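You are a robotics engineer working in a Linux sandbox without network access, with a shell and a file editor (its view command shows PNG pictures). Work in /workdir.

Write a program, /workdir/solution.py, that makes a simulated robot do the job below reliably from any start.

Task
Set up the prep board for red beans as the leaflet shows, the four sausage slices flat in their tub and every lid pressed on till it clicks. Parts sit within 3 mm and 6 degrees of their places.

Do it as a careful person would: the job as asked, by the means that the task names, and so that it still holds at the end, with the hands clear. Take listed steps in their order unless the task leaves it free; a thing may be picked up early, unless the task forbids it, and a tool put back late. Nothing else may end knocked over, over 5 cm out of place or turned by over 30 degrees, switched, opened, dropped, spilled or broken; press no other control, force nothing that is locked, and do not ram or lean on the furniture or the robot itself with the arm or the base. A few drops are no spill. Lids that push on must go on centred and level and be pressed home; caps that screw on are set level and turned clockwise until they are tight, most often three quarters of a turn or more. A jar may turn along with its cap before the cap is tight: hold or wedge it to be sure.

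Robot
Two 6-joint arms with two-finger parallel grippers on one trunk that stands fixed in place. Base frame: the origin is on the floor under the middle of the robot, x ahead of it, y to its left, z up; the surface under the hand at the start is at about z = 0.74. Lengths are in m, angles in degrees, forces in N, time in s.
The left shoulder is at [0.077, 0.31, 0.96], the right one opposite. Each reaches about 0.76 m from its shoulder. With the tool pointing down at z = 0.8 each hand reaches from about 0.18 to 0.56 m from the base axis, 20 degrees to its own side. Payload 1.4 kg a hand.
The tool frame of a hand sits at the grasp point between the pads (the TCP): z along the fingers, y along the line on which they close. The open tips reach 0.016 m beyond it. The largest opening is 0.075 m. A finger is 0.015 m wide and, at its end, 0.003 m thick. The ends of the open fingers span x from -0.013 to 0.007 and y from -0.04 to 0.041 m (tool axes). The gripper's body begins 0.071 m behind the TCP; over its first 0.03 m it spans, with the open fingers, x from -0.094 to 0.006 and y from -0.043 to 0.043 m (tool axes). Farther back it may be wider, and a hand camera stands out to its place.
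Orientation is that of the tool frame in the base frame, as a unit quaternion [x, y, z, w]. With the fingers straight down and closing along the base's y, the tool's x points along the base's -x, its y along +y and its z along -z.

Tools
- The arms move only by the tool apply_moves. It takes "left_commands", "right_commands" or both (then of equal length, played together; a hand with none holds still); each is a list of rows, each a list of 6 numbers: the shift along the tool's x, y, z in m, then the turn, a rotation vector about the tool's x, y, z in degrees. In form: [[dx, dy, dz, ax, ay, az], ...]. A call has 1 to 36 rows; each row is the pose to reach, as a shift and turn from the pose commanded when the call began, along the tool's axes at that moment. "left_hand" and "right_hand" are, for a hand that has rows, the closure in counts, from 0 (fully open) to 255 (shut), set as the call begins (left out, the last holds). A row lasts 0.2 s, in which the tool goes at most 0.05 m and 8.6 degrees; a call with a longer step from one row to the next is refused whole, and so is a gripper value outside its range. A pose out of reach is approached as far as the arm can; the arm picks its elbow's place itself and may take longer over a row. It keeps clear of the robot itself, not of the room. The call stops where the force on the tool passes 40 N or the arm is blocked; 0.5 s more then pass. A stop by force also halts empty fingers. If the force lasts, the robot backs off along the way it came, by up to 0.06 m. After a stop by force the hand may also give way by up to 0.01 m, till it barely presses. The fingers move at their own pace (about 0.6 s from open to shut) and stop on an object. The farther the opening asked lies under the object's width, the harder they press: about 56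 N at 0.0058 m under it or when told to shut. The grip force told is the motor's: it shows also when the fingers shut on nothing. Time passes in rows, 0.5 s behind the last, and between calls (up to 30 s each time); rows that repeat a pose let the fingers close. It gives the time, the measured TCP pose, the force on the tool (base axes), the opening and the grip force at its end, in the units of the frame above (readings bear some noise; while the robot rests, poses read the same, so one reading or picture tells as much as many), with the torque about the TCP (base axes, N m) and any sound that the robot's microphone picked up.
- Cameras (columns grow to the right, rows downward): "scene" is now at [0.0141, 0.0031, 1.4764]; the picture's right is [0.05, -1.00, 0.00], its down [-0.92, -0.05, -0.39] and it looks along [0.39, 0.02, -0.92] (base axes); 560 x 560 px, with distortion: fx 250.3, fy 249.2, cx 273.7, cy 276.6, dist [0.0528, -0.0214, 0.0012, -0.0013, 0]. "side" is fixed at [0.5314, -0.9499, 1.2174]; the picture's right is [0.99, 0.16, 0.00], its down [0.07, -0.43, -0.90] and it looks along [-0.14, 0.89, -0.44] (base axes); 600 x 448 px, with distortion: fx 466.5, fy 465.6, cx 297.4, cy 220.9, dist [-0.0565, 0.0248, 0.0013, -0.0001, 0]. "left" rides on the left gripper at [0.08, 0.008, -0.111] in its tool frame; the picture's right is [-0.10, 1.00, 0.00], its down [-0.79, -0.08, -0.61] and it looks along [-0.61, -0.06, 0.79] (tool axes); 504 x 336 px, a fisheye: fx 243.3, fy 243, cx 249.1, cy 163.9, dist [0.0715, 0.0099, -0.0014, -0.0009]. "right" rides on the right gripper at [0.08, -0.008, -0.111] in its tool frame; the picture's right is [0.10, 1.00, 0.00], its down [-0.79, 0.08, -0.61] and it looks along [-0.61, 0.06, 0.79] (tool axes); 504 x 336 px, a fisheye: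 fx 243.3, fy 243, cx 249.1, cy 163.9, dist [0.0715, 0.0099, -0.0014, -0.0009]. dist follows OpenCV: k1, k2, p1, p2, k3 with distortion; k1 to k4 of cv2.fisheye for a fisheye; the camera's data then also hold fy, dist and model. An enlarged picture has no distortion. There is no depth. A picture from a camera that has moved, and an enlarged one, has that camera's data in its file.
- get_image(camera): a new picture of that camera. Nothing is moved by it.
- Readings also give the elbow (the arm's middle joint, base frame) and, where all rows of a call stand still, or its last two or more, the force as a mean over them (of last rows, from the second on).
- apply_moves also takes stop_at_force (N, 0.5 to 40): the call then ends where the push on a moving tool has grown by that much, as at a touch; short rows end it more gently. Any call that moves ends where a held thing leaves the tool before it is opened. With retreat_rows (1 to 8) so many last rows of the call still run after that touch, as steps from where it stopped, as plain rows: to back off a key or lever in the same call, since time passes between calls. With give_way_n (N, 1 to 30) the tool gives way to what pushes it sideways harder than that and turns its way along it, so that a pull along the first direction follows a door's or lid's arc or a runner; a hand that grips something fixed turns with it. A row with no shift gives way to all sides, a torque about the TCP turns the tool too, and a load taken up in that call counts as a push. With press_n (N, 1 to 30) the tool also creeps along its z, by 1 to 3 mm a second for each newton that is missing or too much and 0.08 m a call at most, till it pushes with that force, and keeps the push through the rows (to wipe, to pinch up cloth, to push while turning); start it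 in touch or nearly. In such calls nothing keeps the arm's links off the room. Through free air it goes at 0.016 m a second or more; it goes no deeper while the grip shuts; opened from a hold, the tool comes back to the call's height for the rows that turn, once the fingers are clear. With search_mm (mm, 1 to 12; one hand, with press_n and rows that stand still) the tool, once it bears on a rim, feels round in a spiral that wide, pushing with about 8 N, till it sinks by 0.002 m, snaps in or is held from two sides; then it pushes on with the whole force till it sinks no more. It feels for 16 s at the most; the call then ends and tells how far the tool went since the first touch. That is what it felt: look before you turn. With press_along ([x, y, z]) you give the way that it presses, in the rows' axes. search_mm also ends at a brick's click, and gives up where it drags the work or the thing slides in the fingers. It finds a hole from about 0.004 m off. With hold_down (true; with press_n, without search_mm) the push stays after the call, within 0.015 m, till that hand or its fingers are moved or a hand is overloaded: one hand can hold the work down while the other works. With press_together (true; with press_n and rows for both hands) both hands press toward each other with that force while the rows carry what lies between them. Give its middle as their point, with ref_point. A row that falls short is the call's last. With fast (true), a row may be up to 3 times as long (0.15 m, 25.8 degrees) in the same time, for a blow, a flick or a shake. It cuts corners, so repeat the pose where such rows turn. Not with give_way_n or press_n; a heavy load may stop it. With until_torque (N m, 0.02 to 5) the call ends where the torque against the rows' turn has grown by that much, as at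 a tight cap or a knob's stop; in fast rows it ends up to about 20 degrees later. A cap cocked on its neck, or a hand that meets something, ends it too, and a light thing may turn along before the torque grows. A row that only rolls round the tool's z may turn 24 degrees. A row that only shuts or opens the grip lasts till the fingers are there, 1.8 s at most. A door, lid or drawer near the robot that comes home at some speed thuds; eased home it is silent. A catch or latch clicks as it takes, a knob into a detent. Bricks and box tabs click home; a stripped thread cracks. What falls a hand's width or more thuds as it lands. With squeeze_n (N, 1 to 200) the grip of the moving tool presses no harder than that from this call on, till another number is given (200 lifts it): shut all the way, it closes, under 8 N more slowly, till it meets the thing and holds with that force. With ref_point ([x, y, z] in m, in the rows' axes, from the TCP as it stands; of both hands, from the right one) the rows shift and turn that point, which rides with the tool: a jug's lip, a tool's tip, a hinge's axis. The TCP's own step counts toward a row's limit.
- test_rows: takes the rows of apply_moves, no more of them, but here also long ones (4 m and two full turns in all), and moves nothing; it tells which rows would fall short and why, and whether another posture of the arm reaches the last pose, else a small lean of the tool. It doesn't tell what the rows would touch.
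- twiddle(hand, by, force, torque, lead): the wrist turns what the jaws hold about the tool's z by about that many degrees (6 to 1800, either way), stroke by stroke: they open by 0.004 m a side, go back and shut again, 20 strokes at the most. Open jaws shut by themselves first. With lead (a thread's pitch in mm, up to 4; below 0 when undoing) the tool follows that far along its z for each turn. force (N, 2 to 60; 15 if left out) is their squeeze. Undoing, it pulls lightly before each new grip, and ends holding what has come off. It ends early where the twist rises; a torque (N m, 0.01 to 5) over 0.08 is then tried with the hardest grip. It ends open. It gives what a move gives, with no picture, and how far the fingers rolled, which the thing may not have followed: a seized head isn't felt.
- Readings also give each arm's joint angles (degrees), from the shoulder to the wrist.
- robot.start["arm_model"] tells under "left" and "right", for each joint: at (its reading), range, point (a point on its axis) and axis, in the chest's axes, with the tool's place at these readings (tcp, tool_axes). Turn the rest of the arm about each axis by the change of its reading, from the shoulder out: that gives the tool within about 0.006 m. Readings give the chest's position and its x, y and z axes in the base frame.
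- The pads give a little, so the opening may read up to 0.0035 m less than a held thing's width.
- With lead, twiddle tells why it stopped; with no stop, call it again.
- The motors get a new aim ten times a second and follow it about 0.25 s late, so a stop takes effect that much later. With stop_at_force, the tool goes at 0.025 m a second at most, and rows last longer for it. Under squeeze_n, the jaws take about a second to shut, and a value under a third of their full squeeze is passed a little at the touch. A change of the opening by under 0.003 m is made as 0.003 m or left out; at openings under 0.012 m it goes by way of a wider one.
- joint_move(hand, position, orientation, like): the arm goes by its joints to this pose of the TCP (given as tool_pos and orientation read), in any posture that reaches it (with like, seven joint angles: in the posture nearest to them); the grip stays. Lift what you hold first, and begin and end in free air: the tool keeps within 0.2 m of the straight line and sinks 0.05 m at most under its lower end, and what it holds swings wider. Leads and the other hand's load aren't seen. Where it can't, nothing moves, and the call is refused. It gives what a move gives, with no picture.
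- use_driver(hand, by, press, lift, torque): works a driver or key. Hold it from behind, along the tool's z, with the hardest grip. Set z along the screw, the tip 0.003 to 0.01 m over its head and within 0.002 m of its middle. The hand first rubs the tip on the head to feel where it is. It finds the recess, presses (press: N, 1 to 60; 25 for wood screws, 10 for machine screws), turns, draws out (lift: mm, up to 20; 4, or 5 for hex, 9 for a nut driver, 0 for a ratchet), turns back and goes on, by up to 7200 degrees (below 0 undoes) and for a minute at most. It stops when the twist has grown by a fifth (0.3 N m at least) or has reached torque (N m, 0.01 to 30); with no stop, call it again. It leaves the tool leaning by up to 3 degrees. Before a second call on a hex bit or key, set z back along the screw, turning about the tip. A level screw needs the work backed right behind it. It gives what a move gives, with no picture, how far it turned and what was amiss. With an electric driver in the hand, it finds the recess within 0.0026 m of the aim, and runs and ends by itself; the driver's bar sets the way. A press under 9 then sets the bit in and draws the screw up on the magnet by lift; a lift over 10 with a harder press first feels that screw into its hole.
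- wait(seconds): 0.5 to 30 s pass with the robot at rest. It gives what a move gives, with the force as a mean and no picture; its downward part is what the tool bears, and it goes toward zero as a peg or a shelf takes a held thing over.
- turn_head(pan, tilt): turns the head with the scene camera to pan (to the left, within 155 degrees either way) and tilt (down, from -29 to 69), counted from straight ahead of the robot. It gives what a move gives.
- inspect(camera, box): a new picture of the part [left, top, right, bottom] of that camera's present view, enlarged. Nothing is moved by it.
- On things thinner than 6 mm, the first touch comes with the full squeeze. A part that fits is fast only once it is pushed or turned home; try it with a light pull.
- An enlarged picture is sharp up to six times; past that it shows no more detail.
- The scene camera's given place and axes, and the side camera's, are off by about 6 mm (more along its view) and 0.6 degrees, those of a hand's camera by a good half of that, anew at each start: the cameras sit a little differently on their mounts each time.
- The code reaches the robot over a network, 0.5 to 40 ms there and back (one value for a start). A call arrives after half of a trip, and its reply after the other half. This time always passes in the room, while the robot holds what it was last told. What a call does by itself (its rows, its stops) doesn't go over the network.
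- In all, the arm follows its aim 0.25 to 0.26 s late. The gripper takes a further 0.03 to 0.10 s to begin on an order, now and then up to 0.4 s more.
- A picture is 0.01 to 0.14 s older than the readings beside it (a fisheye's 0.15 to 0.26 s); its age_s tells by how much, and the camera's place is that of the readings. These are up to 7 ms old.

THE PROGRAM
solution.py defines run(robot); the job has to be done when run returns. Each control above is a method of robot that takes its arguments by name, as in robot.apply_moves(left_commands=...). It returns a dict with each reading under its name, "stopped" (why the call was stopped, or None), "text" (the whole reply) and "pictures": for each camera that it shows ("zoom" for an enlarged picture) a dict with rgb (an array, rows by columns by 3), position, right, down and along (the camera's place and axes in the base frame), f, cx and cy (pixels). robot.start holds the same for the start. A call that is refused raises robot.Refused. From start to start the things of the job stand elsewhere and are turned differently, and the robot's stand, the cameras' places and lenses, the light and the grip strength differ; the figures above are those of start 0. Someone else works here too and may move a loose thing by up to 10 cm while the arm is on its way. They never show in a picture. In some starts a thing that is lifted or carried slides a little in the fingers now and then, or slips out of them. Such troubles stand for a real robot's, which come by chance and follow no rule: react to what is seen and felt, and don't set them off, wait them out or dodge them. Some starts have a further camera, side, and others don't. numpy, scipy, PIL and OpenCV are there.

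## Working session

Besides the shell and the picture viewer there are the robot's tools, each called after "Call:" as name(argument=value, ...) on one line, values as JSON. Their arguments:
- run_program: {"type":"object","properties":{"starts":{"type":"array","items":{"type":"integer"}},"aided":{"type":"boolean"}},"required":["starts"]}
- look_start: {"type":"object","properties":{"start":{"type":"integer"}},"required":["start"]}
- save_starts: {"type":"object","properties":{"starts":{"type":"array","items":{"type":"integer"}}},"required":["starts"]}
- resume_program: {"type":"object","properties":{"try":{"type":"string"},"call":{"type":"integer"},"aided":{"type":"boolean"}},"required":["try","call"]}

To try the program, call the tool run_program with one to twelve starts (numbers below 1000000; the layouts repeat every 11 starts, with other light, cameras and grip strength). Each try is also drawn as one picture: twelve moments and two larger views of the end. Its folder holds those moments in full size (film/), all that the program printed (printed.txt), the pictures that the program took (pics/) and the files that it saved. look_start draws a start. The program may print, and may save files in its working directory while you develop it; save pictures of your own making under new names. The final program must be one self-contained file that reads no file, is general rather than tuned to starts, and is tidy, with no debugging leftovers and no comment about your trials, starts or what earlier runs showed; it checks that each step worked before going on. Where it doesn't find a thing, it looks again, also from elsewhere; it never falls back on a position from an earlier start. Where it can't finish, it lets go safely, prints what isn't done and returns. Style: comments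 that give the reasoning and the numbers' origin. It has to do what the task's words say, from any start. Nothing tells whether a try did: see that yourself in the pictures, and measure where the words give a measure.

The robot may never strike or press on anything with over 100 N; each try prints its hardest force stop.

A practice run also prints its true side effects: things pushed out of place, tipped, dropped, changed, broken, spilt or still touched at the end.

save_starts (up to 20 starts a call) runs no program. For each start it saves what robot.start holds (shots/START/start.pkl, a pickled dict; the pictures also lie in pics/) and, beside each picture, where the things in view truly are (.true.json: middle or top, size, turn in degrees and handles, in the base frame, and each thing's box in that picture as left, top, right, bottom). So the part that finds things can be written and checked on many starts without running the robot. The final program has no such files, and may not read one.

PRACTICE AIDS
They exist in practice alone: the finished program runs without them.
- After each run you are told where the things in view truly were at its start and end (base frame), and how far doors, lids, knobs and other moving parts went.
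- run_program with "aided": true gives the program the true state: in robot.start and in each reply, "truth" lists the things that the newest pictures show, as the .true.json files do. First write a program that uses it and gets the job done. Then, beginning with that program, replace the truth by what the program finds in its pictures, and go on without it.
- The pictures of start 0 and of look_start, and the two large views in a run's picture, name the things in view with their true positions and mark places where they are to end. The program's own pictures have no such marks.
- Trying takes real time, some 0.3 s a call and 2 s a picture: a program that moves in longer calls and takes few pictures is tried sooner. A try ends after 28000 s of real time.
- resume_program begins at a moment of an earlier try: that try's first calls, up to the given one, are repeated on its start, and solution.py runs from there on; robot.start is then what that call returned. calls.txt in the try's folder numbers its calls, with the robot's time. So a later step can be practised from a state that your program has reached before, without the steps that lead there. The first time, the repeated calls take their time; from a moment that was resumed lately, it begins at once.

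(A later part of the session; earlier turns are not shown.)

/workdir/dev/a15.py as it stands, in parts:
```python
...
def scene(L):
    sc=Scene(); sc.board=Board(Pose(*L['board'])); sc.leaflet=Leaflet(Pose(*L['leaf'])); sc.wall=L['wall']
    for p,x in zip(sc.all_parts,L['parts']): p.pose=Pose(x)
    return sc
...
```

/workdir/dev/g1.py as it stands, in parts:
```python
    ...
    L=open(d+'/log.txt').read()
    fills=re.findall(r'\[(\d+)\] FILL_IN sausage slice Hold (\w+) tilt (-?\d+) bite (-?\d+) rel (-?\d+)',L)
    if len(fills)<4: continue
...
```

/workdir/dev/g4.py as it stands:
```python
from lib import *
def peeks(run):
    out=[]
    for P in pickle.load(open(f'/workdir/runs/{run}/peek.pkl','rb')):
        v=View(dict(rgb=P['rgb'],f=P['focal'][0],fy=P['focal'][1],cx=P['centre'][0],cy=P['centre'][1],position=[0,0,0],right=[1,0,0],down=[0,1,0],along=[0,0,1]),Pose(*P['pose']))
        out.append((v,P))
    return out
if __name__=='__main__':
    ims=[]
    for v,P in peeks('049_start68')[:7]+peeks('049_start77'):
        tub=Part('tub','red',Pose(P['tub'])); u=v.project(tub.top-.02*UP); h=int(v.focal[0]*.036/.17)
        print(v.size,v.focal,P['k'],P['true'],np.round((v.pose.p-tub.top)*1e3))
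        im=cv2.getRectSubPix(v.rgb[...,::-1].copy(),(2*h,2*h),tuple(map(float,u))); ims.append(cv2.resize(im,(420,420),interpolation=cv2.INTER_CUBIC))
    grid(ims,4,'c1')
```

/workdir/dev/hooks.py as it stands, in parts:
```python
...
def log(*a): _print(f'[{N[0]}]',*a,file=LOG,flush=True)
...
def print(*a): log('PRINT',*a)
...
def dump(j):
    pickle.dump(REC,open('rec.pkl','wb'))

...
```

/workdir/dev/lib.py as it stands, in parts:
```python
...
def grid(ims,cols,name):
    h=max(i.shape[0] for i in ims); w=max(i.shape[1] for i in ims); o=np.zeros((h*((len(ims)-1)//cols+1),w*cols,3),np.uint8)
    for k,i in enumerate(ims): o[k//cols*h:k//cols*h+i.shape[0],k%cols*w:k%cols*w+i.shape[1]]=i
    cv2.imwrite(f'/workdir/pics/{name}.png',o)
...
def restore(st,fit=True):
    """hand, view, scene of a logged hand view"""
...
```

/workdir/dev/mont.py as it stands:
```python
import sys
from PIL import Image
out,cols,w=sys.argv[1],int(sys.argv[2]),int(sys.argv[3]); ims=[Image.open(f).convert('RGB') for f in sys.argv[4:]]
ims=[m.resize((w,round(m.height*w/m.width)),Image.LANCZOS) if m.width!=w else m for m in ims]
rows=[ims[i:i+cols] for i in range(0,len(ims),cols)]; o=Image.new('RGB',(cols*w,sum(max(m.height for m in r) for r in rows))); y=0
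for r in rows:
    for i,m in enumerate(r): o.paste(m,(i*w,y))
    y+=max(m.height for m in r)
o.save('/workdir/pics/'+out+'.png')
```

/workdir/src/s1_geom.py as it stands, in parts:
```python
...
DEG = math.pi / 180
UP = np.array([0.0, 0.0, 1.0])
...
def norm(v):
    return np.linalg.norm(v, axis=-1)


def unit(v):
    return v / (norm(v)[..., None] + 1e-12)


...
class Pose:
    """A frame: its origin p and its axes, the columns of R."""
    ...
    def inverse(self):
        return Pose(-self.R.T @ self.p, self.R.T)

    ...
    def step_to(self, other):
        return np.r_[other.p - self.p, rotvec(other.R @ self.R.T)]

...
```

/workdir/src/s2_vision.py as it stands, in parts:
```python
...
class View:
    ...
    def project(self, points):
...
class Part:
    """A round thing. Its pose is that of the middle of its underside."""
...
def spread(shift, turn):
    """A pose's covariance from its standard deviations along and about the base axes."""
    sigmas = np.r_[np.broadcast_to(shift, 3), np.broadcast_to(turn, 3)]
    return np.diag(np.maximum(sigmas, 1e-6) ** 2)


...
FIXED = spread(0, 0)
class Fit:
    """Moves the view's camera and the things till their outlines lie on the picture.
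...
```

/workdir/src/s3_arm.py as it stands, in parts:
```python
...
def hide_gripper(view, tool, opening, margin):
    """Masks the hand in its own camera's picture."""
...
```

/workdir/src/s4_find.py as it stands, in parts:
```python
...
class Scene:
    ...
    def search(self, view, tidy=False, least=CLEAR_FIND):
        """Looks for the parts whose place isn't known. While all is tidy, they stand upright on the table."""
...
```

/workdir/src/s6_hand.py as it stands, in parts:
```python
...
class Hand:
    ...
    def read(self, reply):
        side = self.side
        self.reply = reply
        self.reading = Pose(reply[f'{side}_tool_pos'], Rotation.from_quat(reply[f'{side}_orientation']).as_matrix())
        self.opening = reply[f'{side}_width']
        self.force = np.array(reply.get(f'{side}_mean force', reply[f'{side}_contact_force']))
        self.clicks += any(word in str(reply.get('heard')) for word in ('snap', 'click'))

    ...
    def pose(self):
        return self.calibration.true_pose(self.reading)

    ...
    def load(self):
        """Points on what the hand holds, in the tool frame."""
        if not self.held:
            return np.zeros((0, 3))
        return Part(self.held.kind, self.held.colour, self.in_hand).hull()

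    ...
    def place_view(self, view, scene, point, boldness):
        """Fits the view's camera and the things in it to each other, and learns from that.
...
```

```bash
cd /workdir/runs; for r in 052_start74; do echo == $r; grep -E "PEEK|DROPPED|OFF|NUDGE |CENTRED|SPOIL|PRINT" $r/log.txt | sed -e 's/ eye.*//' -e 's/sausage slice Hold //' -e 's/ at \[ 0.*//' | cut -c1-200 | head -30; done; grep -h NUDGED 052_start72/log.txt | head -3 | cut -c1-500
```

```text
== 052_start74
[71] DROPPED at [-0.0, -0.2, -1.6]
[75] PEEK 1 [1.0, 0.43, 0.49, 0.38] [[0.0, -1.9]] true [[0, -2]] tub-seat [-0.5, 0.1]
[85] OFF [-3.2, 2.7, 0.0]
[86] PRINT Trouble: the left hand stopped in row 9 (left hand): the held thing left the tool.
[109] OFF [-3.4, 2.4, 0.0]
[127] DROPPED at [-3.2, 3.0, -1.2]
[132] PEEK 1 [0.88, 0.4, 0.48, 0.46] [[0.0, -1.8]] true [[0, -1], [-1, 3]] tub-seat [-0.6, -0.0]
[132] PRINT Trouble: a sausage slice does not lie flat in its tub.
[146] OFF [1.6, 3.9, 0.0]
[154] DROPPED at [0.5, 2.5, -2.8]
[158] PEEK 0 [0.39, 0.35, 0.36, 0.45] [[0.0, -1.8]] true [[0, -1], [-1, 3], [1, 3]] tub-seat [-0.6, 0.0]
[158] PRINT Trouble: a sausage slice does not lie flat in its tub.
[194] OFF [1.7, -3.9, 0.0]
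[202] DROPPED at [1.0, -3.5, 0.3]
[208] PEEK 0 [0.2, 0.23, 0.28, 0.48] [[0.0, -1.8]] true [[0, -2], [-2, 3], [2, -5]] tub-seat [0.6, 0.1]
[208] PRINT Trouble: a sausage slice does not lie flat in its tub.
[227] PRINT Trouble: the fingers did not close on the sausage slice.
[249] OFF [1.1, 4.1, 0.0]
[258] DROPPED at [1.1, 4.9, -2.3]
[262] PEEK 0 [0.25, 0.29, 0.36, 0.45] [[0.0, -1.8]] true [[-1, -3], [-2, 1], [0, -5], [4, 1]] tub-seat [-0.2, -0.6]
[262] PRINT Trouble: a sausage slice does not lie flat in its tub.
[274] PEEK 0 [0.24, 0.29, 0.37, 0.44] [[0.0, -1.8]] true [[-1, -3], [-2, 1], [0, -5], [4, 1]] tub-seat [-0.2, -0.6]
[274] PRINT Trouble: a sausage slice does not lie flat in its tub.
[282] PRINT Trouble: there is no way to bring the sausage slice to its place.
[297] PRINT Trouble: the sausage slice is not where it was.
[315] PRINT Trouble: the sausage slice is not where it was.
[345] PRINT Trouble: the sausage slice is not where it was.
[356] PEEK 0 [0.25, 0.28, 0.3, 0.34] [[0.0, -1.8]] true [[-1, -3], [-2, 1], [0, -5], [4, 1]] tub-seat [-0.2, -0.3]
[364] PRINT Trouble: there is no way to bring the sausage slice to its place.
[399] OFF [-4.2, 0.1, 0.0]
[188] NUDGED (-0.7,-0.5,7.7|-0.1) (1.6,0.0,11.4|-0.8) (-1.9,-0.3,10.7|0.0) (0.5,0.1,12.6|-0.8) (0.3,1.0,7.1|0.5) (0.1,0.8,4.9|0.3) (0.1,-0.1,2.5|0.3) (-0.4,-0.5,0.7|0.4) (-0.3,-0.0,0.4|0.6) (-0.1,-0.1,-0.7|3.0) (0.2,-0.1,-0.5|1.7) (0.9,-0.1,-0.3|1.8) (1.5,-0.1,-0.2|1.4) (1.8,0.6,-0.2|1.3) (2.6,0.5,-0.6|2.3) (2.4,2.2,-0.7|2.3) (3.2,1.5,-0.8|2.5) (3.4,1.5,-0.7|2.4) (4.2,0.9,-0.5|2.6) (3.4,0.9,2.1|-0.8)
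[208] NUDGED (-0.4,-1.6,11.9|-0.2) (-0.3,-0.9,11.8|-0.0) (0.2,-0.3,2.9|-0.0) (-0.5,-0.5,1.5|0.3) (-0.3,-0.0,1.3|0.0) (-0.3,-0.0,1.3|0.3) (0.6,-0.3,-0.0|2.0) (0.7,0.5,-0.6|2.2) (0.7,0.9,-1.1|2.5) (0.0,1.4,-1.0|2.9) (-0.8,1.1,-1.3|2.6) (0.3,1.2,-0.2|1.6) (0.7,1.0,3.4|-0.0)
[232] NUDGED (-1.5,0.1,10.9|0.4) (0.2,0.3,10.6|-0.1) (0.5,1.1,3.8|0.1) (1.0,0.4,3.4|0.4) (0.3,0.4,2.1|-0.0) (0.1,0.5,2.0|0.4) (0.7,0.1,0.6|0.9) (1.4,-0.5,-0.7|2.9) (1.3,-0.2,-0.8|2.5) (0.5,-0.8,0.2|2.0) (0.1,-0.4,0.6|2.0) (-0.0,-0.4,0.6|2.0) (-0.8,0.2,-0.7|2.4) (-1.0,-0.5,-0.2|2.4) (-1.7,-0.3,0.1|2.2) (0.1,-0.3,0.7|0.5) (-0.2,0.4,3.0|-0.3)
```

```bash
cd /workdir/dev; cat > g8.py <<'E'
from g4 import *
ims=[]
for run,idx in (('052_start74',(0,1,2,3)),):
  pk=peeks(run)
  for i in idx:
    v,P=pk[i]
    tub=Part('tub','red',Pose(P['tub'])); u=v.project(tub.top-.02*UP); h=int(v.focal[0]*.04/.17)
    print(v.size,v.focal,P['k'],P['true'],np.round((v.pose.p-tub.top)*1e3))
    im=cv2.getRectSubPix(v.rgb[...,::-1].copy(),(2*h,2*h),tuple(map(float,u))); ims.append(cv2.resize(im,(400,400),interpolation=cv2.INTER_CUBIC))
grid(ims,4,'c1')
E
python3 g8.py; sed -n '/^\[109\]/,/^\[132\] PEEK/p' ../runs/052_start74/log.txt | grep -E "held|send|DROP|TRUE" | cut -c1-220 | tail -16; python3 -c "
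import json;d=json.load(open('/workdir/shots/0/pics/000_scene.true.json')) ;print({k:(v if k!='things' else len(v)) for k,v in d.items()})" 2>&1 | cut -c1-1500
```

```text
[504 504] [689.3 689.3] 1 [[0, -2, -20]] [  7. -20. 167.]
[504 504] [676.8 676.8] 1 [[0, -1, -20], [-1, 3, 5]] [ 10. -15. 167.]
[504 504] [689.3 689.3] 0 [[0, -1, -20], [-1, 3, 5], [1, 3, 30]] [  8. -18. 167.]
[504 504] [679.6 679.6] 0 [[0, -2, -20], [-2, 3, 5], [2, -5, 29]] [  1.  20. 185.]
[116]   r send n=1 t=243.6 {'pace': 0.035, 'lag': 0.022, 'rest': 5} op=None z=0.8572 err=[-0.7, -1.3, -2.1, -0.0, 0.0, -0.0] F=[0.3, -0.1, -1.3] w=0.036 g=4.7 
[117]   held sausage slice 0.51 SUSPECT [-3.4, 1.3, 8.3, 0.0, 2.7, -0.1] change [0.0, 0.0, 0.0, 0.0, 0.0, 0.0] lean 0.7 foot [0.3232 0.0487 0.8368] | est-true [0.6, -1.3, -0.2] tilt 1
[118]   r send n=1 t=245.8 {'pace': 0.035, 'lag': 0.022, 'rest': 5} op=None z=0.8751 err=[-0.2, -0.5, -1.7, -0.4, 0.5, 0.3] F=[-0.0, -0.1, -1.2] w=0.036 g=5.0 
[119]   held sausage slice 0.86  change [-4.1, 1.6, 9.4, 0.0, 2.4, -0.1] lean 3.8 foot [0.3258 0.0579 0.8523] | est-true [4.0, 7.1, -2.7] tilt 1
[120]   r send n=1 t=248.6 {'pace': 0.01, 'lag': 0.022, 'rest': 3} op=None z=0.8401 err=[-0.5, -2.2, -0.7, -0.7, 0.6, 0.2] F=[-0.0, 0.1, 0.7] w=0.036 g=4.9 
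[121]   held sausage slice 0.88  change [0.0, 0.1, 0.1, -0.0, -0.1, 0.0] lean 0.8 foot [0.3262 0.0501 0.8184] | est-true [3.9, 8.3, -2.6] tilt 2
[122]   r send n=1 t=250.4 {'pace': 0.003, 'lag': 0.022} op=None z=0.8344 err=[-0.3, -1.9, -0.5, -0.6, 0.5, 0.2] F=[0.2, -0.0, 1.1] w=0.036 g=4.7 
[123]   r send n=1 t=251.5 {'pace': 0.003, 'lag': 0.022} op=None z=0.8346 err=[-0.1, -1.3, -0.3, -0.4, 0.4, 0.3] F=[-1.0, -0.8, 0.4] w=0.036 g=4.8 
[124]   r send n=1 t=252.7 {'pace': 0.003, 'lag': 0.022} op=None z=0.8347 err=[-0.1, -1.3, -0.2, -0.4, 0.4, 0.3] F=[-0.3, -0.8, 0.5] w=0.036 g=4.8 
[125]   r send n=1 t=253.8 {'pace': 0.003, 'lag': 0.022} op=None z=0.8351 err=[0.6, 0.2, 0.2, -0.3, 0.3, 0.2] F=[-0.8, -1.0, 0.5] w=0.036 g=4.0 
[126]   r send n=1 t=255.3 {'pace': 0.003, 'lag': 0.022} op=None z=0.8280 err=[0.7, -0.0, 0.5, -0.4, 0.4, 0.4] F=[-0.2, -0.2, 1.3] w=0.036 g=4.6 
[127]    TRUE new place thick sausage slice [0.323, 0.062, 0.783] tilt 90 nearest old [0.324, 0.057, 0.758]
[127]   r send n=0 t=256.8 {'rest': 4} op=0.0466 z=0.8288 err=[0.5, 0.7, 1.4, -0.4, 0.3, 0.4] F=[-0.4, -0.7, 0.6] w=0.046 g=0.0 
[127] DROPPED at [-3.2, 3.0, -1.2]
[128]   r send n=5 t=258.6 {'pace': 0.035, 'lag': 0.022, 'rest': 0} op=None z=0.8467 err=[0.6, 1.1, -0.4, -0.4, 0.4, 0.2] F=[0.3, 0.3, -1.2] w=0.046 g=0.0 
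[130]   r send n=16 t=267.1 {'pace': 0.035, 'lag': 0.022, 'rest': 5} op=0.075 z=0.8762 err=[-0.6, 0.9, -1.5, -0.6, 0.9, 0.3] F=[0.7, 1.5, -0.3] w=0.075 g=0.0 
{'time_s': 0.0, 'things': 16}
```

View /workdir/pics/c1.png

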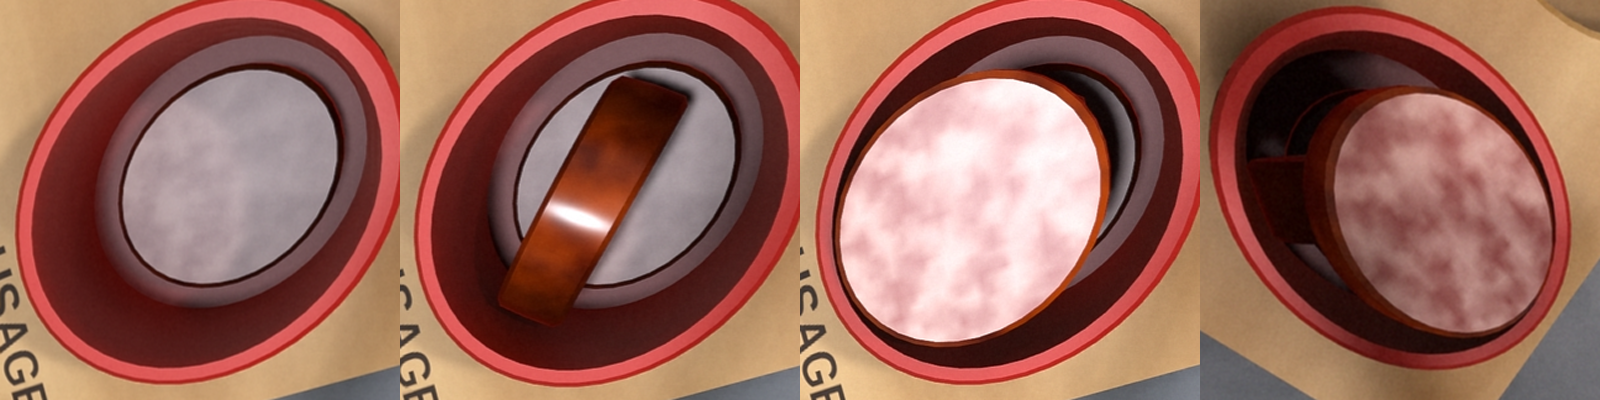

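View /workdir/start0/pics/000_scene.png

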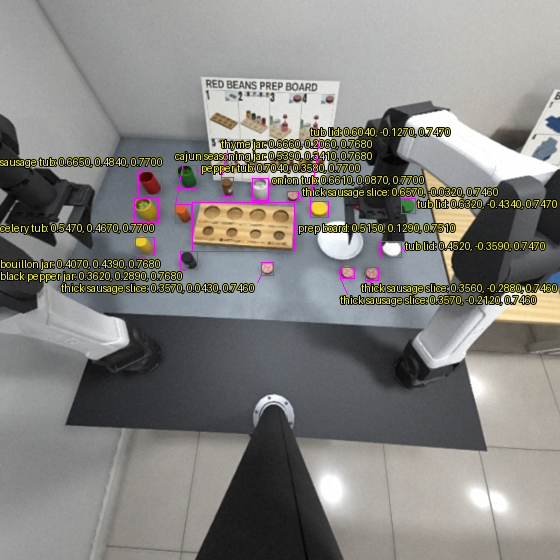

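```bash
cd /workdir/runs/052_start74; sed -n '/^\[104\]/,/^\[121\] *held/p' log.txt | grep -E "held|view|FILL|TAKE|TRUE" | cut -c1-230; ls v01[01]*.jpg v012*.jpg; cd ../../dev; python3 mont.py c1 2 700 ../runs/052_start74/v0115.jpg ../runs/052_start74/v0117.jpg ../runs/052_start74/v0119.jpg ../runs/052_start74/v0121.jpg 2>&1 | tail -1
```

```text
[104]   view (0.9, 161) corr [0.4, 1.0, -0.5, 0.1, 0.1, 0.0] {'sausage slice': 0.9}
[109] FILL_IN sausage slice Hold right tilt 52 bite 2 rel 8 at [0.3293 0.0499 0.808 ] r=0.442 cost 2.8
[110]    TRUE new place thick sausage slice [0.666, 0.028, 0.832] tilt 1 nearest old [0.667, 0.025, 0.749]
[111]    TRUE new place thick sausage slice [0.402, 0.072, 0.836] tilt 1 nearest old [0.323, 0.057, 0.835]
[113]   view (0.84, 788) corr [1.1, -1.4, 1.1, -0.0, 0.0, -0.1] {}
[113]   held sausage slice 0.74  change [-0.4, -1.1, -1.0, 0.0, 0.2, -0.0] lean 1.1 foot [0.3269 0.0468 0.8316] | est-true [0.1, -1.4, 0.6] tilt 1
[115]   view (0.83, 577) corr [0.6, 0.4, 0.3, 0.0, -0.1, 0.0] {}
[115]   held sausage slice 0.59 SUSPECT [-0.7, 0.3, 3.6, 0.1, 3.7, -0.1] change [0.0, 0.0, 0.0, 0.0, 0.0, 0.0] lean 0.6 foot [0.324  0.0504 0.8193] | est-true [0.8, -1.6, 0.3] tilt 1
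[117]   view (0.85, 632) corr [0.1, -0.4, -0.3, -0.0, 0.1, 0.1] {}
[117]   held sausage slice 0.51 SUSPECT [-3.4, 1.3, 8.3, 0.0, 2.7, -0.1] change [0.0, 0.0, 0.0, 0.0, 0.0, 0.0] lean 0.7 foot [0.3232 0.0487 0.8368] | est-true [0.6, -1.3, -0.2] tilt 1
[119]   view (0.86, 668) corr [-0.0, 0.2, 0.2, -0.1, -0.0, 0.2] {}
[119]   held sausage slice 0.86  change [-4.1, 1.6, 9.4, 0.0, 2.4, -0.1] lean 3.8 foot [0.3258 0.0579 0.8523] | est-true [4.0, 7.1, -2.7] tilt 1
[121]   view (0.86, 611) corr [0.4, 0.5, -0.0, 0.1, -0.1, -0.0] {}
[121]   held sausage slice 0.88  change [0.0, 0.1, 0.1, -0.0, -0.1, 0.0] lean 0.8 foot [0.3262 0.0501 0.8184] | est-true [3.9, 8.3, -2.6] tilt 2
v0101.jpg
v0104.jpg
v0113.jpg
v0115.jpg
v0117.jpg
v0119.jpg
v0121.jpg
```

View /workdir/pics/c1.png

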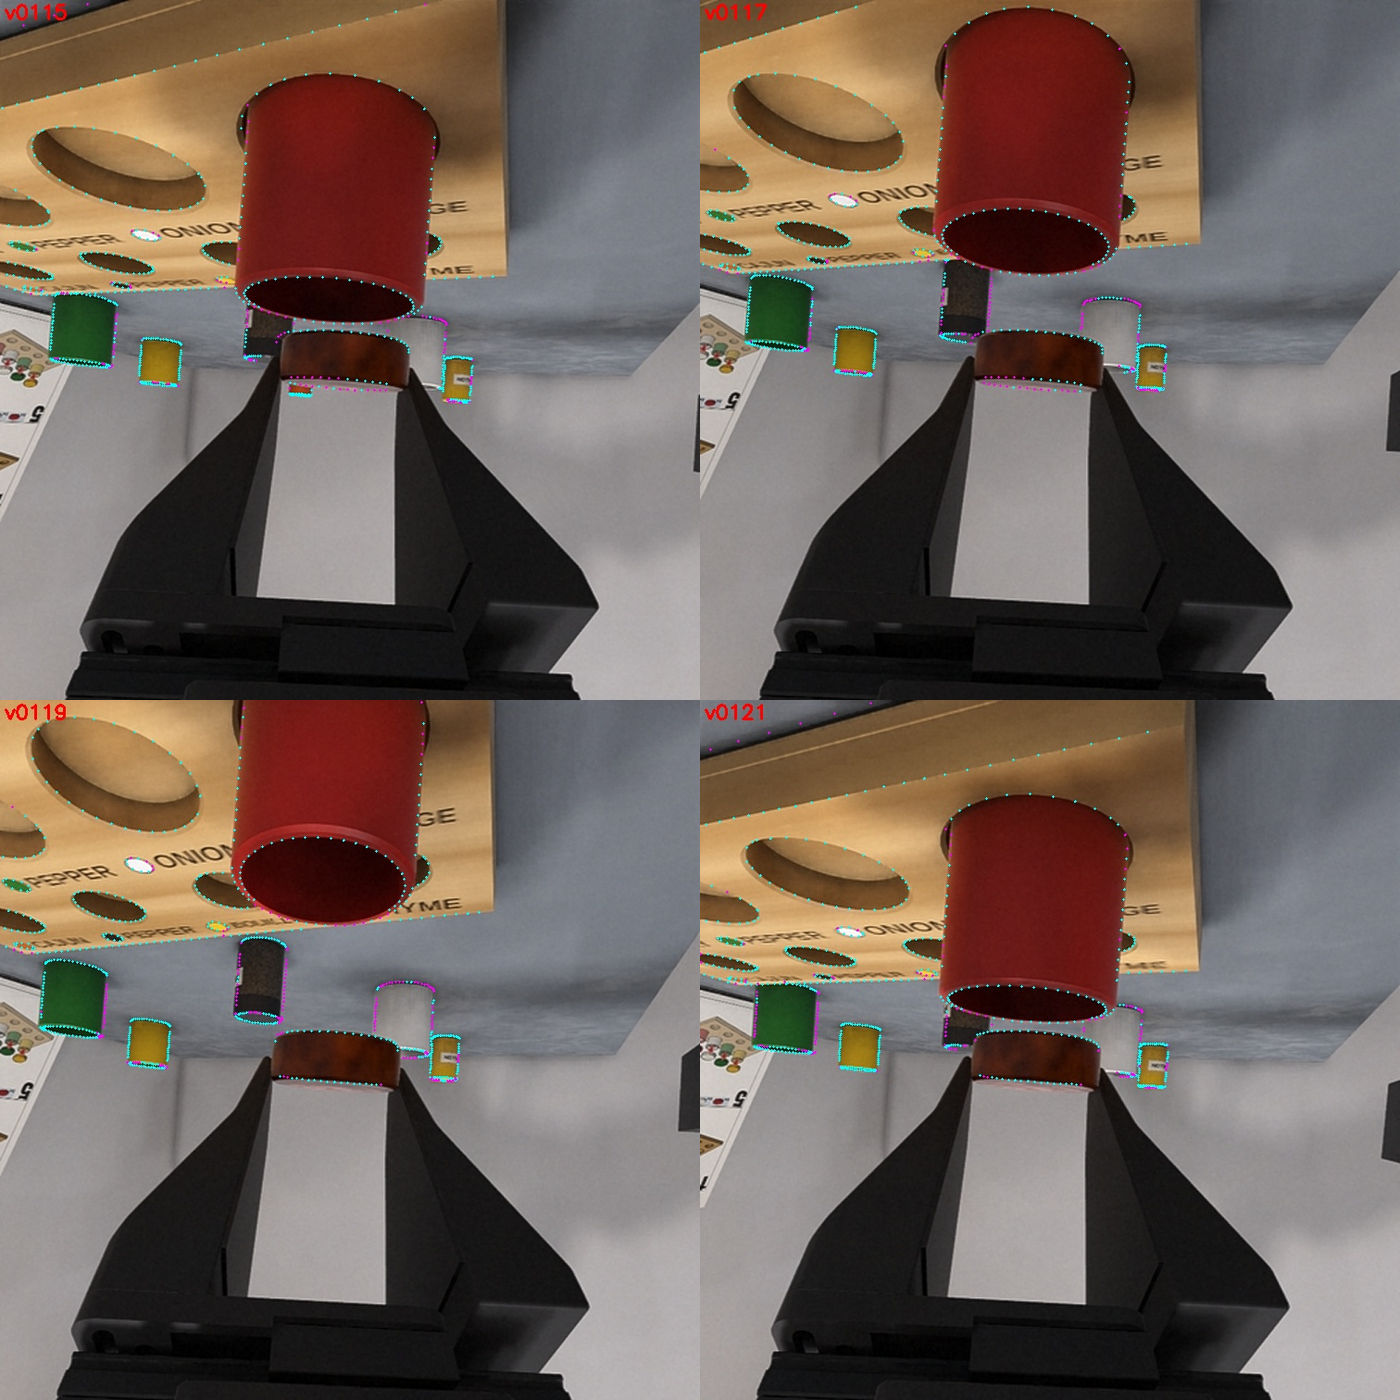

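```bash
cd /workdir/dev; ls ../runs | sed 's/_start.*//' | uniq -c | tail -25 | tr '\n' ';'; echo; for d in ../runs/0{3,4,5}*; do [ -f $d/views.pkl ] && echo -n "$(basename $d) "; done | cut -c1-1500; echo; cat g1.py g2.py g3.py | cut -c1-200 | head -70
```

```text
      5 028;      8 029;      1 030;      1 031;      6 032;      1 033;      1 034;      3 035;      2 036;      4 037;      6 038;      3 039;     11 040;     11 041;      1 042;      1 043;      1 044;      2 045;     11 046;      1 047;      1 048;      2 049;      1 050;      6 051;      6 052;
032_start43 032_start45 032_start46 032_start47 032_start48 032_start50 033_start50 034_start50 035_start51 035_start52 035_start53 036_start0 036_start5 037_start55 037_start56 037_start57 037_start58 038_start60 038_start61 038_start62 038_start63 038_start64 038_start65 039_start63 039_start66 039_start67 040_start68 040_start69 040_start70 040_start71 040_start72 040_start73 040_start74 040_start75 040_start76 040_start77 040_start78 042_start9917 045_start83 045_start90 047_start68 048_start68 049_start77 051_start64 051_start68 051_start71 051_start73 051_start75 051_start77 052_start66 052_start67 052_start69 052_start70 052_start72 052_start74 

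import glob,pickle,re,os,numpy as np
def views(d):
    out=[]
    with open(f'{d}/views.pkl','rb') as f:
        while True:
            try:
                s=pickle.load(f); out.append((s['n'],s['truth']))
            except EOFError: return out
rows=[]
for d in sorted(glob.glob('/workdir/runs/0[234]*')):
    if not os.path.exists(d+'/views.pkl') or not os.path.exists(d+'/log.txt'): continue
    L=open(d+'/log.txt').read()
    fills=re.findall(r'\[(\d+)\] FILL_IN sausage slice Hold (\w+) tilt (-?\d+) bite (-?\d+) rel (-?\d+)',L)
    if len(fills)<4: continue
    V=views(d); last={}
    for n,T in V:
        tub=[t for t in T if t['name']=='sausage tub']
        if not tub or abs(tub[0]['centre'][2]-.778)>.002: continue
        c=np.array(tub[0]['centre'])
        for t in T:
            if t['name']=='thick sausage slice':
                e=np.array(t['centre'])-c
                if np.hypot(*e[:2])<.01 and t['centre'][2]<.8:
                    k=int(round((t['centre'][2]-.758)/.0125)); last.setdefault(k,[]).append((n,np.round(e[:2]*1e3).astype(int).tolist(),t.get('tilt')))
    if last:
        print(os.path.basename(d),[f[2] for f in fills],{k:(v[0][1],v[-1][1]) if v[0][1]!=v[-1][1] else v[0][1] for k,v in sorted(last.items())})
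        for k,v in last.items(): rows.append((k,np.hypot(*v[-1][1])))
rows=np.array(rows)
for k in range(4):
    r=rows[rows[:,0]==k,1]; print(k,len(r),r.mean().round(2),np.sort(r).round(1)[-8:])
import re,sys
def show(run,k):
    L=open(f'/workdir/runs/{run}/log.txt').read().split('\n')
    idx=[i for i,l in enumerate(L) if 'FILL_IN' in l]
    i=idx[k]; print('==',run,k)
    for l in L[i:i+24]:
        if 'TAKE' in l or 'SURVEY' in l: break
        if 'route' in l or ' view ' in l or 'target' in l: continue
        print(re.sub(r' +',' ',re.sub(r"\{[^}]*\}|op=None|t=[\d.]+ |nearest old.*",'',l))[:190])
for run,k in (('038_start64',2),('040_start77',1),('040_start75',0),('040_start75',2),('040_start73',1),('040_start71',1),('037_start55',1)): show(run,k)
from lib import *
P=pickle.load(open('/workdir/runs/048_start68/prof.pkl','rb')); ims=[]
for z,eye,tool in P:
    v=View(z); w=View(z,None)
    im=np.ascontiguousarray(z['rgb'][...,::-1]); im=cv2.resize(im,(700,700),interpolation=cv2.INTER_CUBIC); ims.append(im)
grid(ims,2,'c1')
```

```bash
cd /workdir/runs; python3 - <<'E'
import re,glob,numpy as np
n=0
for f in sorted(glob.glob('0[345]*/log.txt')):
    for l in open(f):
        m=re.search(r'held (.*?) ([\d.]+) (SUSPECT \[.*?\])? ?change (\[.*?\]).*?(est-true (\[.*?\]))?( tilt \S+)?$',l)
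        if not m: continue
        n+=1; c=np.array(eval(m[4]))
        if np.linalg.norm(c[:3])>3 or np.abs(c[3:]).max()>4:
            e=re.search(r'est-true (\[.*?\])',l)
            print(f[:-8],l.split()[0],m[1],m[2],c.tolist(),e and e[1])
print(n)
E
```

```text
032_start43 [39] red tub 0.96 [-3.2, -0.2, -0.5, -0.1, 0.1, 0.1] [1.0, -0.5, -0.4]
032_start43 [486] yellow jar 0.96 [-3.3, -1.0, -3.1, -0.0, 0.3, 0.0] [0.6, -0.8, -0.9]
032_start45 [420] sausage slice 0.77 [1.4, -2.0, -10.0, -0.1, -28.7, -0.0] [0.3, -2.0, -2.6]
032_start46 [94] white tub 0.9 [-0.1, 0.6, -3.6, 0.0, 0.4, -0.0] [0.6, -1.3, 0.7]
032_start46 [656] yellow jar 0.82 [0.8, -0.6, 1.9, -0.0, 4.7, 0.0] [3.2, -3.8, -2.7]
032_start46 [667] yellow jar 0.74 [3.7, -0.4, -11.1, 0.0, -3.1, -0.0] [-1.8, 1.0, 2.2]
032_start47 [179] sausage slice 0.98 [-3.7, -0.1, -1.6, -0.0, 0.2, 0.0] [-1.4, -2.1, 1.7]
032_start50 [492] orange jar 0.87 [-0.2, -0.3, 2.8, 0.0, 5.0, -0.0] [5.4, -4.7, -3.8]
032_start50 [508] orange jar 0.94 [6.0, -0.3, -12.2, -0.0, 4.0, 0.0] [-0.5, -0.9, 1.1]
035_start51 [54] yellow tub 1.0 [-4.0, -0.4, -2.3, -0.1, -0.2, 0.0] [1.3, 0.3, -0.3]
035_start51 [300] white lid 0.73 [-4.0, 0.6, 5.0, 0.0, -4.4, 0.0] [1.3, -0.6, -2.9]
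035_start52 [388] orange jar 0.92 [0.4, -0.2, 2.5, -0.1, 8.0, 0.1] [4.8, 7.2, -2.9]
035_start52 [521] brown jar 0.83 [2.0, -0.3, 2.5, -0.0, 4.5, -0.0] [-1.2, -1.1, -1.3]
035_start53 [129] green tub 0.91 [-0.7, -0.5, 7.4, -0.1, -2.1, 0.0] [0.4, -1.0, 0.0]
035_start53 [184] red tub 0.96 [-3.9, -0.0, -0.4, 0.0, 0.3, -0.0] [0.3, 2.7, -1.7]
035_start53 [237] sausage slice 0.76 [1.9, 1.1, 2.1, 0.1, 2.9, -0.1] [-1.4, 1.1, -0.2]
036_start0 [153] yellow tub 0.79 [-2.3, -0.7, 4.5, 0.0, 3.0, 0.1] [-1.3, -1.9, -2.9]
036_start5 [152] white lid 0.86 [0.9, -0.0, 3.3, 0.0, 0.3, 0.0] [4.1, -3.7, 0.2]
037_start55 [415] white lid 0.76 [-6.8, -0.2, 6.2, 0.0, -8.9, 0.0] [2.5, -0.7, -4.3]
037_start56 [419] white lid 0.63 [-3.2, -0.2, -0.6, 0.0, -1.1, -0.1] [-0.2, -0.0, 0.5]
038_start62 [313] green lid 0.95 [-0.6, 0.0, 3.8, 0.1, 3.3, -0.2] [2.4, 1.5, -0.8]
038_start63 [74] yellow tub 0.86 [-2.9, -0.3, -1.5, -0.0, -0.0, 0.0] [-2.4, -1.2, 1.3]
038_start65 [39] red tub 0.97 [2.1, -0.3, 4.3, -0.1, -1.5, 0.1] [0.7, -0.1, -0.7]
039_start63 [92] green tub 0.86 [-3.1, -0.3, -1.6, -0.2, 0.8, 0.2] [1.6, -1.6, -1.7]
039_start67 [75] white tub 0.78 [-3.3, -0.1, -3.1, -0.0, -0.1, 0.0] [0.0, -0.2, -0.2]
039_start67 [250] brown jar 0.88 [-1.5, -0.3, -3.6, 0.0, -0.2, -0.0] [1.0, 0.0, -0.0]
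040_start68 [302] green lid 0.64 [-4.4, -0.2, -1.2, 0.0, -0.0, -0.0] [-0.0, -1.0, 0.5]
040_start68 [428] black jar 0.92 [-1.7, -0.2, 2.7, 0.0, -0.0, -0.1] [1.9, -1.1, 0.4]
040_start72 [511] brown jar 0.55 [3.3, -0.6, -1.8, -0.2, 0.7, 0.0] [1.3, -3.0, 0.0]
040_start73 [380] black jar 1.0 [-3.7, -0.2, -1.1, -0.0, 0.1, 0.0] [-3.1, 3.5, 0.7]
040_start74 [228] sausage slice 0.91 [-1.8, 0.1, -4.1, -0.0, 0.3, 0.0] [-1.9, -2.2, 0.9]
040_start77 [126] sausage slice 0.77 [-3.4, -0.2, -2.2, -0.1, 0.1, 0.0] [-0.1, -0.1, 0.2]
040_start78 [346] green lid 0.95 [-3.0, -0.1, -1.9, 0.1, -0.1, -0.0] [-1.7, -0.5, 0.7]
042_start9917 [377] orange jar 0.79 [-3.5, -0.3, -1.0, 0.0, 0.2, -0.0] [-0.0, -1.4, -0.9]
049_start77 [39] red tub 0.93 [-3.7, -0.4, -1.2, 0.0, 0.3, -0.0] [1.6, -0.9, 0.2]
051_start75 [92] red tub 0.97 [-3.0, -0.1, 0.2, -0.1, 0.2, 0.1] [0.2, 0.8, -0.7]
052_start66 [64] sausage slice 0.77 [-3.2, -1.0, -2.3, -0.1, 0.1, 0.0] [-1.4, 0.7, 0.9]
052_start74 [119] sausage slice 0.86 [-4.1, 1.6, 9.4, 0.0, 2.4, -0.1] [4.0, 7.1, -2.7]
1452
```

```bash
cd /workdir/dev; cat > h1.py <<'E'
import glob,pickle,re,os,numpy as np
def views(d):
    out=[]
    with open(f'{d}/views.pkl','rb') as f:
        while True:
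            try:
                s=pickle.load(f); out.append(s)
            except EOFError: return out
rows=[]
for d in sorted(glob.glob('/workdir/runs/0[345]*')):
    if not os.path.exists(d+'/views.pkl'): continue
    L=open(d+'/log.txt').read().split('\n'); V=None
    for i,l in enumerate(L):
        m=re.match(r'\[(\d+)\] FILL_IN sausage slice Hold (\w+) tilt (-?\d+) bite (-?\d+) rel (-?\d+) at \[(.*?)\]',l)
        if not m: continue
        errs=[];drop=None;end=None
        for l2 in L[i+1:i+60]:
            if re.search('PRINT|TAKE|SURVEY|FILL',l2) and not end: break
            e=re.search(r'held sausage slice ([\d.]+).*lean ([\d.]+).*est-true (\[.*?\]) tilt (\S+)',l2)
            if e and not end: errs.append((eval(e[3]),float(e[2]),e[4],float(e[1])))
            if re.search(r'send n=0 .*op=0.04',l2) and not end: end=int(l2[1:l2.index(']')])
            if end and 'DROPPED' in l2: drop=eval(l2.split('at ')[1]); break
            if end and re.search('TAKE|SURVEY',l2): break
        if not end or not errs: continue
        V=V or views(d)
        def inside(s):
            T=s['truth']; tub=[t for t in T if t['name']=='sausage tub']
            if not tub: return None
            c=np.array(tub[0]['centre'])
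            return {int(round((t['centre'][2]-.758)/.0125)):(np.array(t['centre'])-c)[:2]*1e3 for t in T if t['name']=='thick sausage slice' and np.hypot(*(np.array(t['centre'])-c)[:2])<.01 and t['centre'][2]<.8}
        k=sum(1 for r in rows if r['d']==d); land=None
        for s in V:
            if s['n']>end:
                a=inside(s)
                if a and k in a: land=a[k]; break
        az=np.array([float(x) for x in m[6].split()])[:2]-(.06,.3 if m[2]=='left' else -.3)
        h=np.arctan2(az[1],az[0])+np.radians(int(m[5]))
        rows.append(dict(d=d,k=k,tilt=int(m[3]),h=h,errs=errs,drop=drop,land=land,n=int(m[1])))
pickle.dump(rows,open('drops.pkl','wb'))
print(len(rows),sum(r['land'] is not None for r in rows))
E
python3 h1.py; cat > h2.py <<'E'
import pickle,numpy as np
rows=pickle.load(open('drops.pkl','rb')); A=[]
for r in rows:
    if r['land'] is None: continue
    c,s=np.cos(r['h']),np.sin(r['h']); R=np.array([[c,s],[-s,c]])
    aim=np.array(r['drop'][:2]) if r['drop'] else np.zeros(2)
    e=R@-np.array(r['errs'][-1][0][:2]); e0=R@-np.array(r['errs'][0][0][:2]); l=R@(r['land']-aim)
    A.append([r['k'],r['tilt'],*e,*l,*e0])
    if np.hypot(*l)>2.6: print(r['d'][-12:],r['k'],r['tilt'],'release',e.round(1),'land',l.round(1),'lean',r['errs'][-1][1:])
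A=np.array(A); A=A[np.hypot(A[:,2],A[:,3])<7]
def st(x): return f'mean {x.mean(0).round(2)} sd {x.std(0).round(2)}'
print(len(A),'release (along,across)',st(A[:,2:4]),'first look',st(A[:,6:8]),'land',st(A[:,4:6]),'bounce',st(A[:,4:6]-A[:,2:4]))
print('corr',[np.corrcoef(A[:,2+i],A[:,4+i])[0,1].round(2) for i in (0,1)])
for k in range(4):
    B=A[A[:,0]==k]; print('level',k,len(B),'land',st(B[:,4:6]),'bounce',st(B[:,4:6]-B[:,2:4]))
for lo,hi in ((-20,15),(15,30),(30,45),(45,70)):
    B=A[(A[:,1]>=lo)&(A[:,1]<hi)]; print('tilt',lo,hi,len(B),'release',st(B[:,2:4]),'land',st(B[:,4:6]),'>2.6:',(np.hypot(B[:,4],B[:,5])>2.6).sum())
E
python3 h2.py
```

```text
162 158
/035_start53 1 55 release [ 1.3 -0.8] land [ 2.8 -1.5] lean (0.7, '4', 0.76)
/037_start55 1 42 release [-1.1  0. ] land [ 2.7 -1.6] lean (0.2, '0', 0.81)
/038_start60 3 10 release [ 0.  -0.2] land [ 2.7 -0.7] lean (0.1, '0', 0.86)
/038_start64 2 10 release [-0.5 -0.4] land [2. 4.] lean (0.0, '0', 0.96)
/038_start64 3 55 release [ 1.4 -1.9] land [ 1.6 -2.3] lean (0.5, '0', 0.93)
/040_start71 1 24 release [-0.4 -0.1] land [ 0.5 -3. ] lean (0.5, '0', 0.95)
/040_start73 1 0 release [-1.2  0.5] land [-3.2  0.1] lean (0.1, '0', 0.92)
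/040_start75 0 55 release [-1.6  0.5] land [-1.5  3.3] lean (1.1, '0', 0.78)
/040_start75 2 10 release [-1.  -0.3] land [-3. -0.] lean (0.1, '1', 0.92)
/040_start77 1 29 release [-1.2 -0.5] land [-3.7 -1.8] lean (0.4, '0', 0.82)
/051_start77 1 29 release [-1.2 -0.2] land [-4.1  0.4] lean (0.5, '1', 0.81)
/051_start77 2 29 release [-2.1 -0.3] land [-4.4 -0.4] lean (0.1, '0', 0.84)
/052_start66 1 42 release [-1.4  0.2] land [-2.6  1.3] lean (0.2, '1', 0.64)
/052_start66 2 29 release [-2.7 -0.2] land [-2.7 -1.3] lean (0.3, '1', 0.81)
/052_start72 1 24 release [-1.2  0.4] land [-2.3 -1.4] lean (0.2, '0', 0.94)
158 release (along,across) mean [-0.58  0.03] sd [0.98 0.66] first look mean [-0.15  0.04] sd [0.82 0.65] land mean [-0.19 -0.04] sd [1.28 0.98] bounce mean [ 0.39 -0.07] sd [1.15 1.16]
corr [np.float64(0.51), np.float64(0.05)]
level 0 42 land mean [-0.21  0.1 ] sd [0.99 0.96] bounce mean [0.54 0.08] sd [1.01 1.14]
level 1 41 land mean [-0.11 -0.32] sd [1.56 1.07] bounce mean [ 0.34 -0.32] sd [1.39 1.22]
level 2 40 land mean [-0.26  0.05] sd [1.4  0.95] bounce mean [0.3  0.05] sd [1.1  1.17]
level 3 35 land mean [-0.19  0.03] sd [1.05 0.84] bounce mean [ 0.37 -0.09] sd [1.03 1.02]
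tilt -20 15 58 release mean [-0.7  -0.16] sd [0.86 0.59] land mean [-0.24 -0.05] sd [1.05 0.96] >2.6: 4
tilt 15 30 52 release mean [-0.96 -0.04] sd [0.81 0.51] land mean [-0.53 -0.15] sd [1.47 0.92] >2.6: 6
tilt 30 45 38 release mean [-0.26  0.49] sd [0.86 0.69] land mean [0.09 0.06] sd [1.15 0.88] >2.6: 2
tilt 45 70 10 release mean [ 0.78 -0.22] sd [1.17 0.8 ] land mean [0.8  0.25] sd [1.11 1.5 ] >2.6: 3
```

```bash
cd /workdir/dev; sed -i "s/if e and not end: errs.append((eval(e\[3\]),float(e\[2\]),e\[4\],float(e\[1\])))/if e and not end: errs.append((eval(e[3]),float(e[2]),e[4],float(e[1]),eval(re.search(r'change (\\\\[.*?\\\\])',l2)[1])))\n            s_=re.search(r'send n=(\\\\d+) .*err=(\\\\[.*?\\\\])',l2)\n            if s_ and not end: sends.append((int(s_[1]),eval(s_[2])))/; s/errs=\[\];drop=None;end=None/errs=[];drop=None;end=None;sends=[]/; s/n=int(m\[1\])))/n=int(m[1]),sends=sends))/" h1.py; python3 h1.py; cat > h3.py <<'E'
import pickle,numpy as np
np.set_printoptions(precision=2,suppress=True,linewidth=200)
rows=pickle.load(open('drops.pkl','rb')); A=[]
for r in rows:
    if r['land'] is None or len(r['errs'])<2: continue
    c,s=np.cos(r['h']),np.sin(r['h']); R=np.array([[c,s],[-s,c]]); t=np.radians(r['tilt'])
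    aim=np.array(r['drop'][:2]) if r['drop'] else np.zeros(2)
    l=R@(r['land']-aim)
    ch=np.array([[-np.cos(t)*e[4][0]+np.sin(t)*e[4][2],e[4][1]] for e in r['errs']])
    if np.abs(ch).max()>6: continue
    d=R@(np.array(r['sends'][-1][1][:2])-r['sends'][-2][1][:2])
    A.append([r['k'],r['tilt'],*l,*ch[0],*ch[1:].sum(0),*d,bool(r['drop']),len(r['errs'])])
A=np.array(A); print(len(A))
for nm,ax in (('along',0),('across',1)):
    X=np.c_[np.ones(len(A)),A[:,4+ax],A[:,6+ax],A[:,8+ax]*(1-A[:,10])]; y=A[:,2+ax]
    b,*_=np.linalg.lstsq(X,y,rcond=None); res=y-X@b; se=np.sqrt(np.diag(np.linalg.inv(X.T@X)))*res.std()
    print(nm,'const, first change, later changes, move in opening',b,'se',se,'sd',y.std().round(2),'->',res.std().round(2),'| means',X.mean(0),'sds',X.std(0))
for f in (0,1): B=A[A[:,10]==f]; print('aim known',f,len(B),B[:,2:4].mean(0),B[:,2:4].std(0))
for lo,hi in ((-20,15),(15,30),(30,45),(45,70)):
    B=A[(A[:,1]>=lo)&(A[:,1]<hi)]; print(lo,hi,len(B),'first',B[:,4].mean().round(2),B[:,4].std().round(2),'later',B[:,6].mean().round(2),B[:,6].std().round(2),'land',B[:,2].mean().round(2),B[:,2].std().round(2))
E
python3 h3.py
```

```text
162 158
158
along const, first change, later changes, move in opening [ 0.13 -0.7  -0.5   0.55] se [0.12 0.16 0.16 0.13] sd 1.28 -> 1.13 | means [1.   0.39 0.3  0.18] sds [0.   0.56 0.56 0.71]
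across const, first change, later changes, move in opening [-0.04 -1.23 -1.16 -0.2 ] se [0.09 0.27 0.32 0.19] sd 0.98 -> 0.91 | means [ 1.   -0.19  0.2   0.01] sds [0.   0.35 0.29 0.39]
aim known 0 119 [-0.03 -0.07] [1.21 1.02]
aim known 1 39 [-0.67  0.08] [1.34 0.84]
-20 15 58 first 0.27 0.53 later 0.49 0.22 land -0.24 1.05
15 30 52 first 0.48 0.57 later 0.53 0.46 land -0.53 1.47
30 45 38 first 0.53 0.5 later -0.26 0.59 land 0.09 1.15
45 70 10 first 0.08 0.61 later 0.09 0.68 land 0.8 1.11
```

```bash
cd /workdir/dev; cat > h4.py <<'E'
from lib import *
import sys
rows=pickle.load(open('drops.pkl','rb')); part=int(sys.argv[1]); out=[]; cache={}
def attempt(h,view,scene,doubt,reach=0):
    p,tool=h.held,view.pose@h.mount.inverse(); p.pose=tool@h.in_hand
    fit=Fit(view,{p:doubt},scene.things,FIXED,reach)
    return fit.support[p],fit.points_on_edge,tool.inverse()@p.pose
def variants(tool):
    ax=np.kron(np.eye(2),tool.R); y=unit(tool.R[:,1]*(1,1,0)); lv=np.kron(np.eye(2),np.array([np.cross(y,UP),y,UP]).T)
    T=(0.4*DEG,0.8*DEG,0.4*DEG)
    V={'old':ax@spread((.0018,.001,.0018),T)@ax.T}
    for a,c,v in ((.0018,.0002,.0018),(.001,.0002,.0018),(.0006,.0002,.0018),(.0003,.0002,.0018),(.0006,.0002,.001)):
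        V[a,c,v]=lv@spread((a,c,v),T)@lv.T
    return V
for r in rows:
    if r['land'] is None or len(r['errs'])<2 or int(r['d'].split('start')[1])%2!=part: continue
    if r['d'] not in cache: cache={r['d']:views(r['d'].split('/')[-1])}
    S=[s for s in cache[r['d']] if s['n']>r['n'] and s['held'] is not None][:len(r['errs'])]
    chain={}; first=None
    for st in S:
        h,v,sc,_=restore(st,False); h.place_view(v,sc,st['point'],8)
        tool=v.pose@h.mount.inverse(); v.usable[:]=1; hide_gripper(v,tool,h.opening,0.012)
        first=first or h.in_hand
        for k,d in variants(tool).items():
            h.in_hand=chain.get(k,first); s,n,ih=attempt(h,v,sc,d)
            if s>.35: chain[k]=ih
    out.append((r,{k:first.step_to(p) for k,p in chain.items()}))
pickle.dump(out,open(f'h4_{part}.pkl','wb'))
E
export OMP_NUM_THREADS=1 OPENBLAS_NUM_THREADS=1; time (python3 h4.py 0 & python3 h4.py 1; wait); cat > h5.py <<'E'
import pickle,numpy as np
np.set_printoptions(precision=2,suppress=True,linewidth=200)
O=pickle.load(open('h4_0.pkl','rb'))+pickle.load(open('h4_1.pkl','rb')); res={}
for r,ch in O:
    c,s=np.cos(r['h']),np.sin(r['h']); R=np.array([[c,s],[-s,c]]); t=np.radians(r['tilt'])
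    l=R@(r['land']-(np.array(r['drop'][:2]) if r['drop'] else 0))
    f=lambda e:np.array([-np.cos(t)*e[0]+np.sin(t)*e[2],e[1]])
    old=sum(f(e[4]) for e in r['errs'])
    if np.abs(old).max()>6 or len(ch)<6: continue
    res.setdefault('logged',[]).append(l); res.setdefault('frozen',[]).append(l+old)
    for k,e in ch.items(): res.setdefault(k,[]).append(l+old-f(e*1e3))
for k,L in res.items():
    L=np.array(L); r=np.hypot(*L.T); print(k,len(L),'mean',L.mean(0),'sd',L.std(0),'rms',np.sqrt((r**2).mean()).round(2),'>2.5',(r>2.5).sum(),'>3',(r>3).sum(),np.sort(r)[-5:])
E
python3 h5.py
```

```text
logged 157 mean [-0.2  -0.04] sd [1.27 0.98] rms 1.62 >2.5 15 >3 11 [3.61 4.12 4.16 4.39 4.47]
frozen 157 mean [ 0.5  -0.03] sd [1.25 0.92] rms 1.63 >2.5 17 >3 10 [3.34 3.35 3.52 3.58 4.9 ]
old 157 mean [-0.26 -0.04] sd [1.27 0.98] rms 1.62 >2.5 14 >3 10 [3.68 4.18 4.2  4.22 4.38]
(0.0018, 0.0002, 0.0018) 157 mean [-0.17 -0.02] sd [1.27 0.92] rms 1.58 >2.5 12 >3 6 [3.77 4.1  4.13 4.26 4.29]
(0.001, 0.0002, 0.0018) 157 mean [ 0.02 -0.02] sd [1.23 0.92] rms 1.54 >2.5 11 >3 6 [3.54 3.56 3.6  3.91 4.4 ]
(0.0006, 0.0002, 0.0018) 157 mean [ 0.21 -0.01] sd [1.22 0.92] rms 1.54 >2.5 15 >3 7 [3.08 3.16 3.57 3.62 4.6 ]
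(0.0003, 0.0002, 0.0018) 157 mean [ 0.4  -0.01] sd [1.23 0.92] rms 1.59 >2.5 17 >3 7 [3.28 3.41 3.49 3.56 4.82]
(0.0006, 0.0002, 0.001) 157 mean [ 0.19 -0.01] sd [1.2  0.92] rms 1.52 >2.5 13 >3 7 [3.18 3.24 3.41 3.63 4.56]
real	0m41.958s
user	1m18.385s
sys	0m0.797s
```

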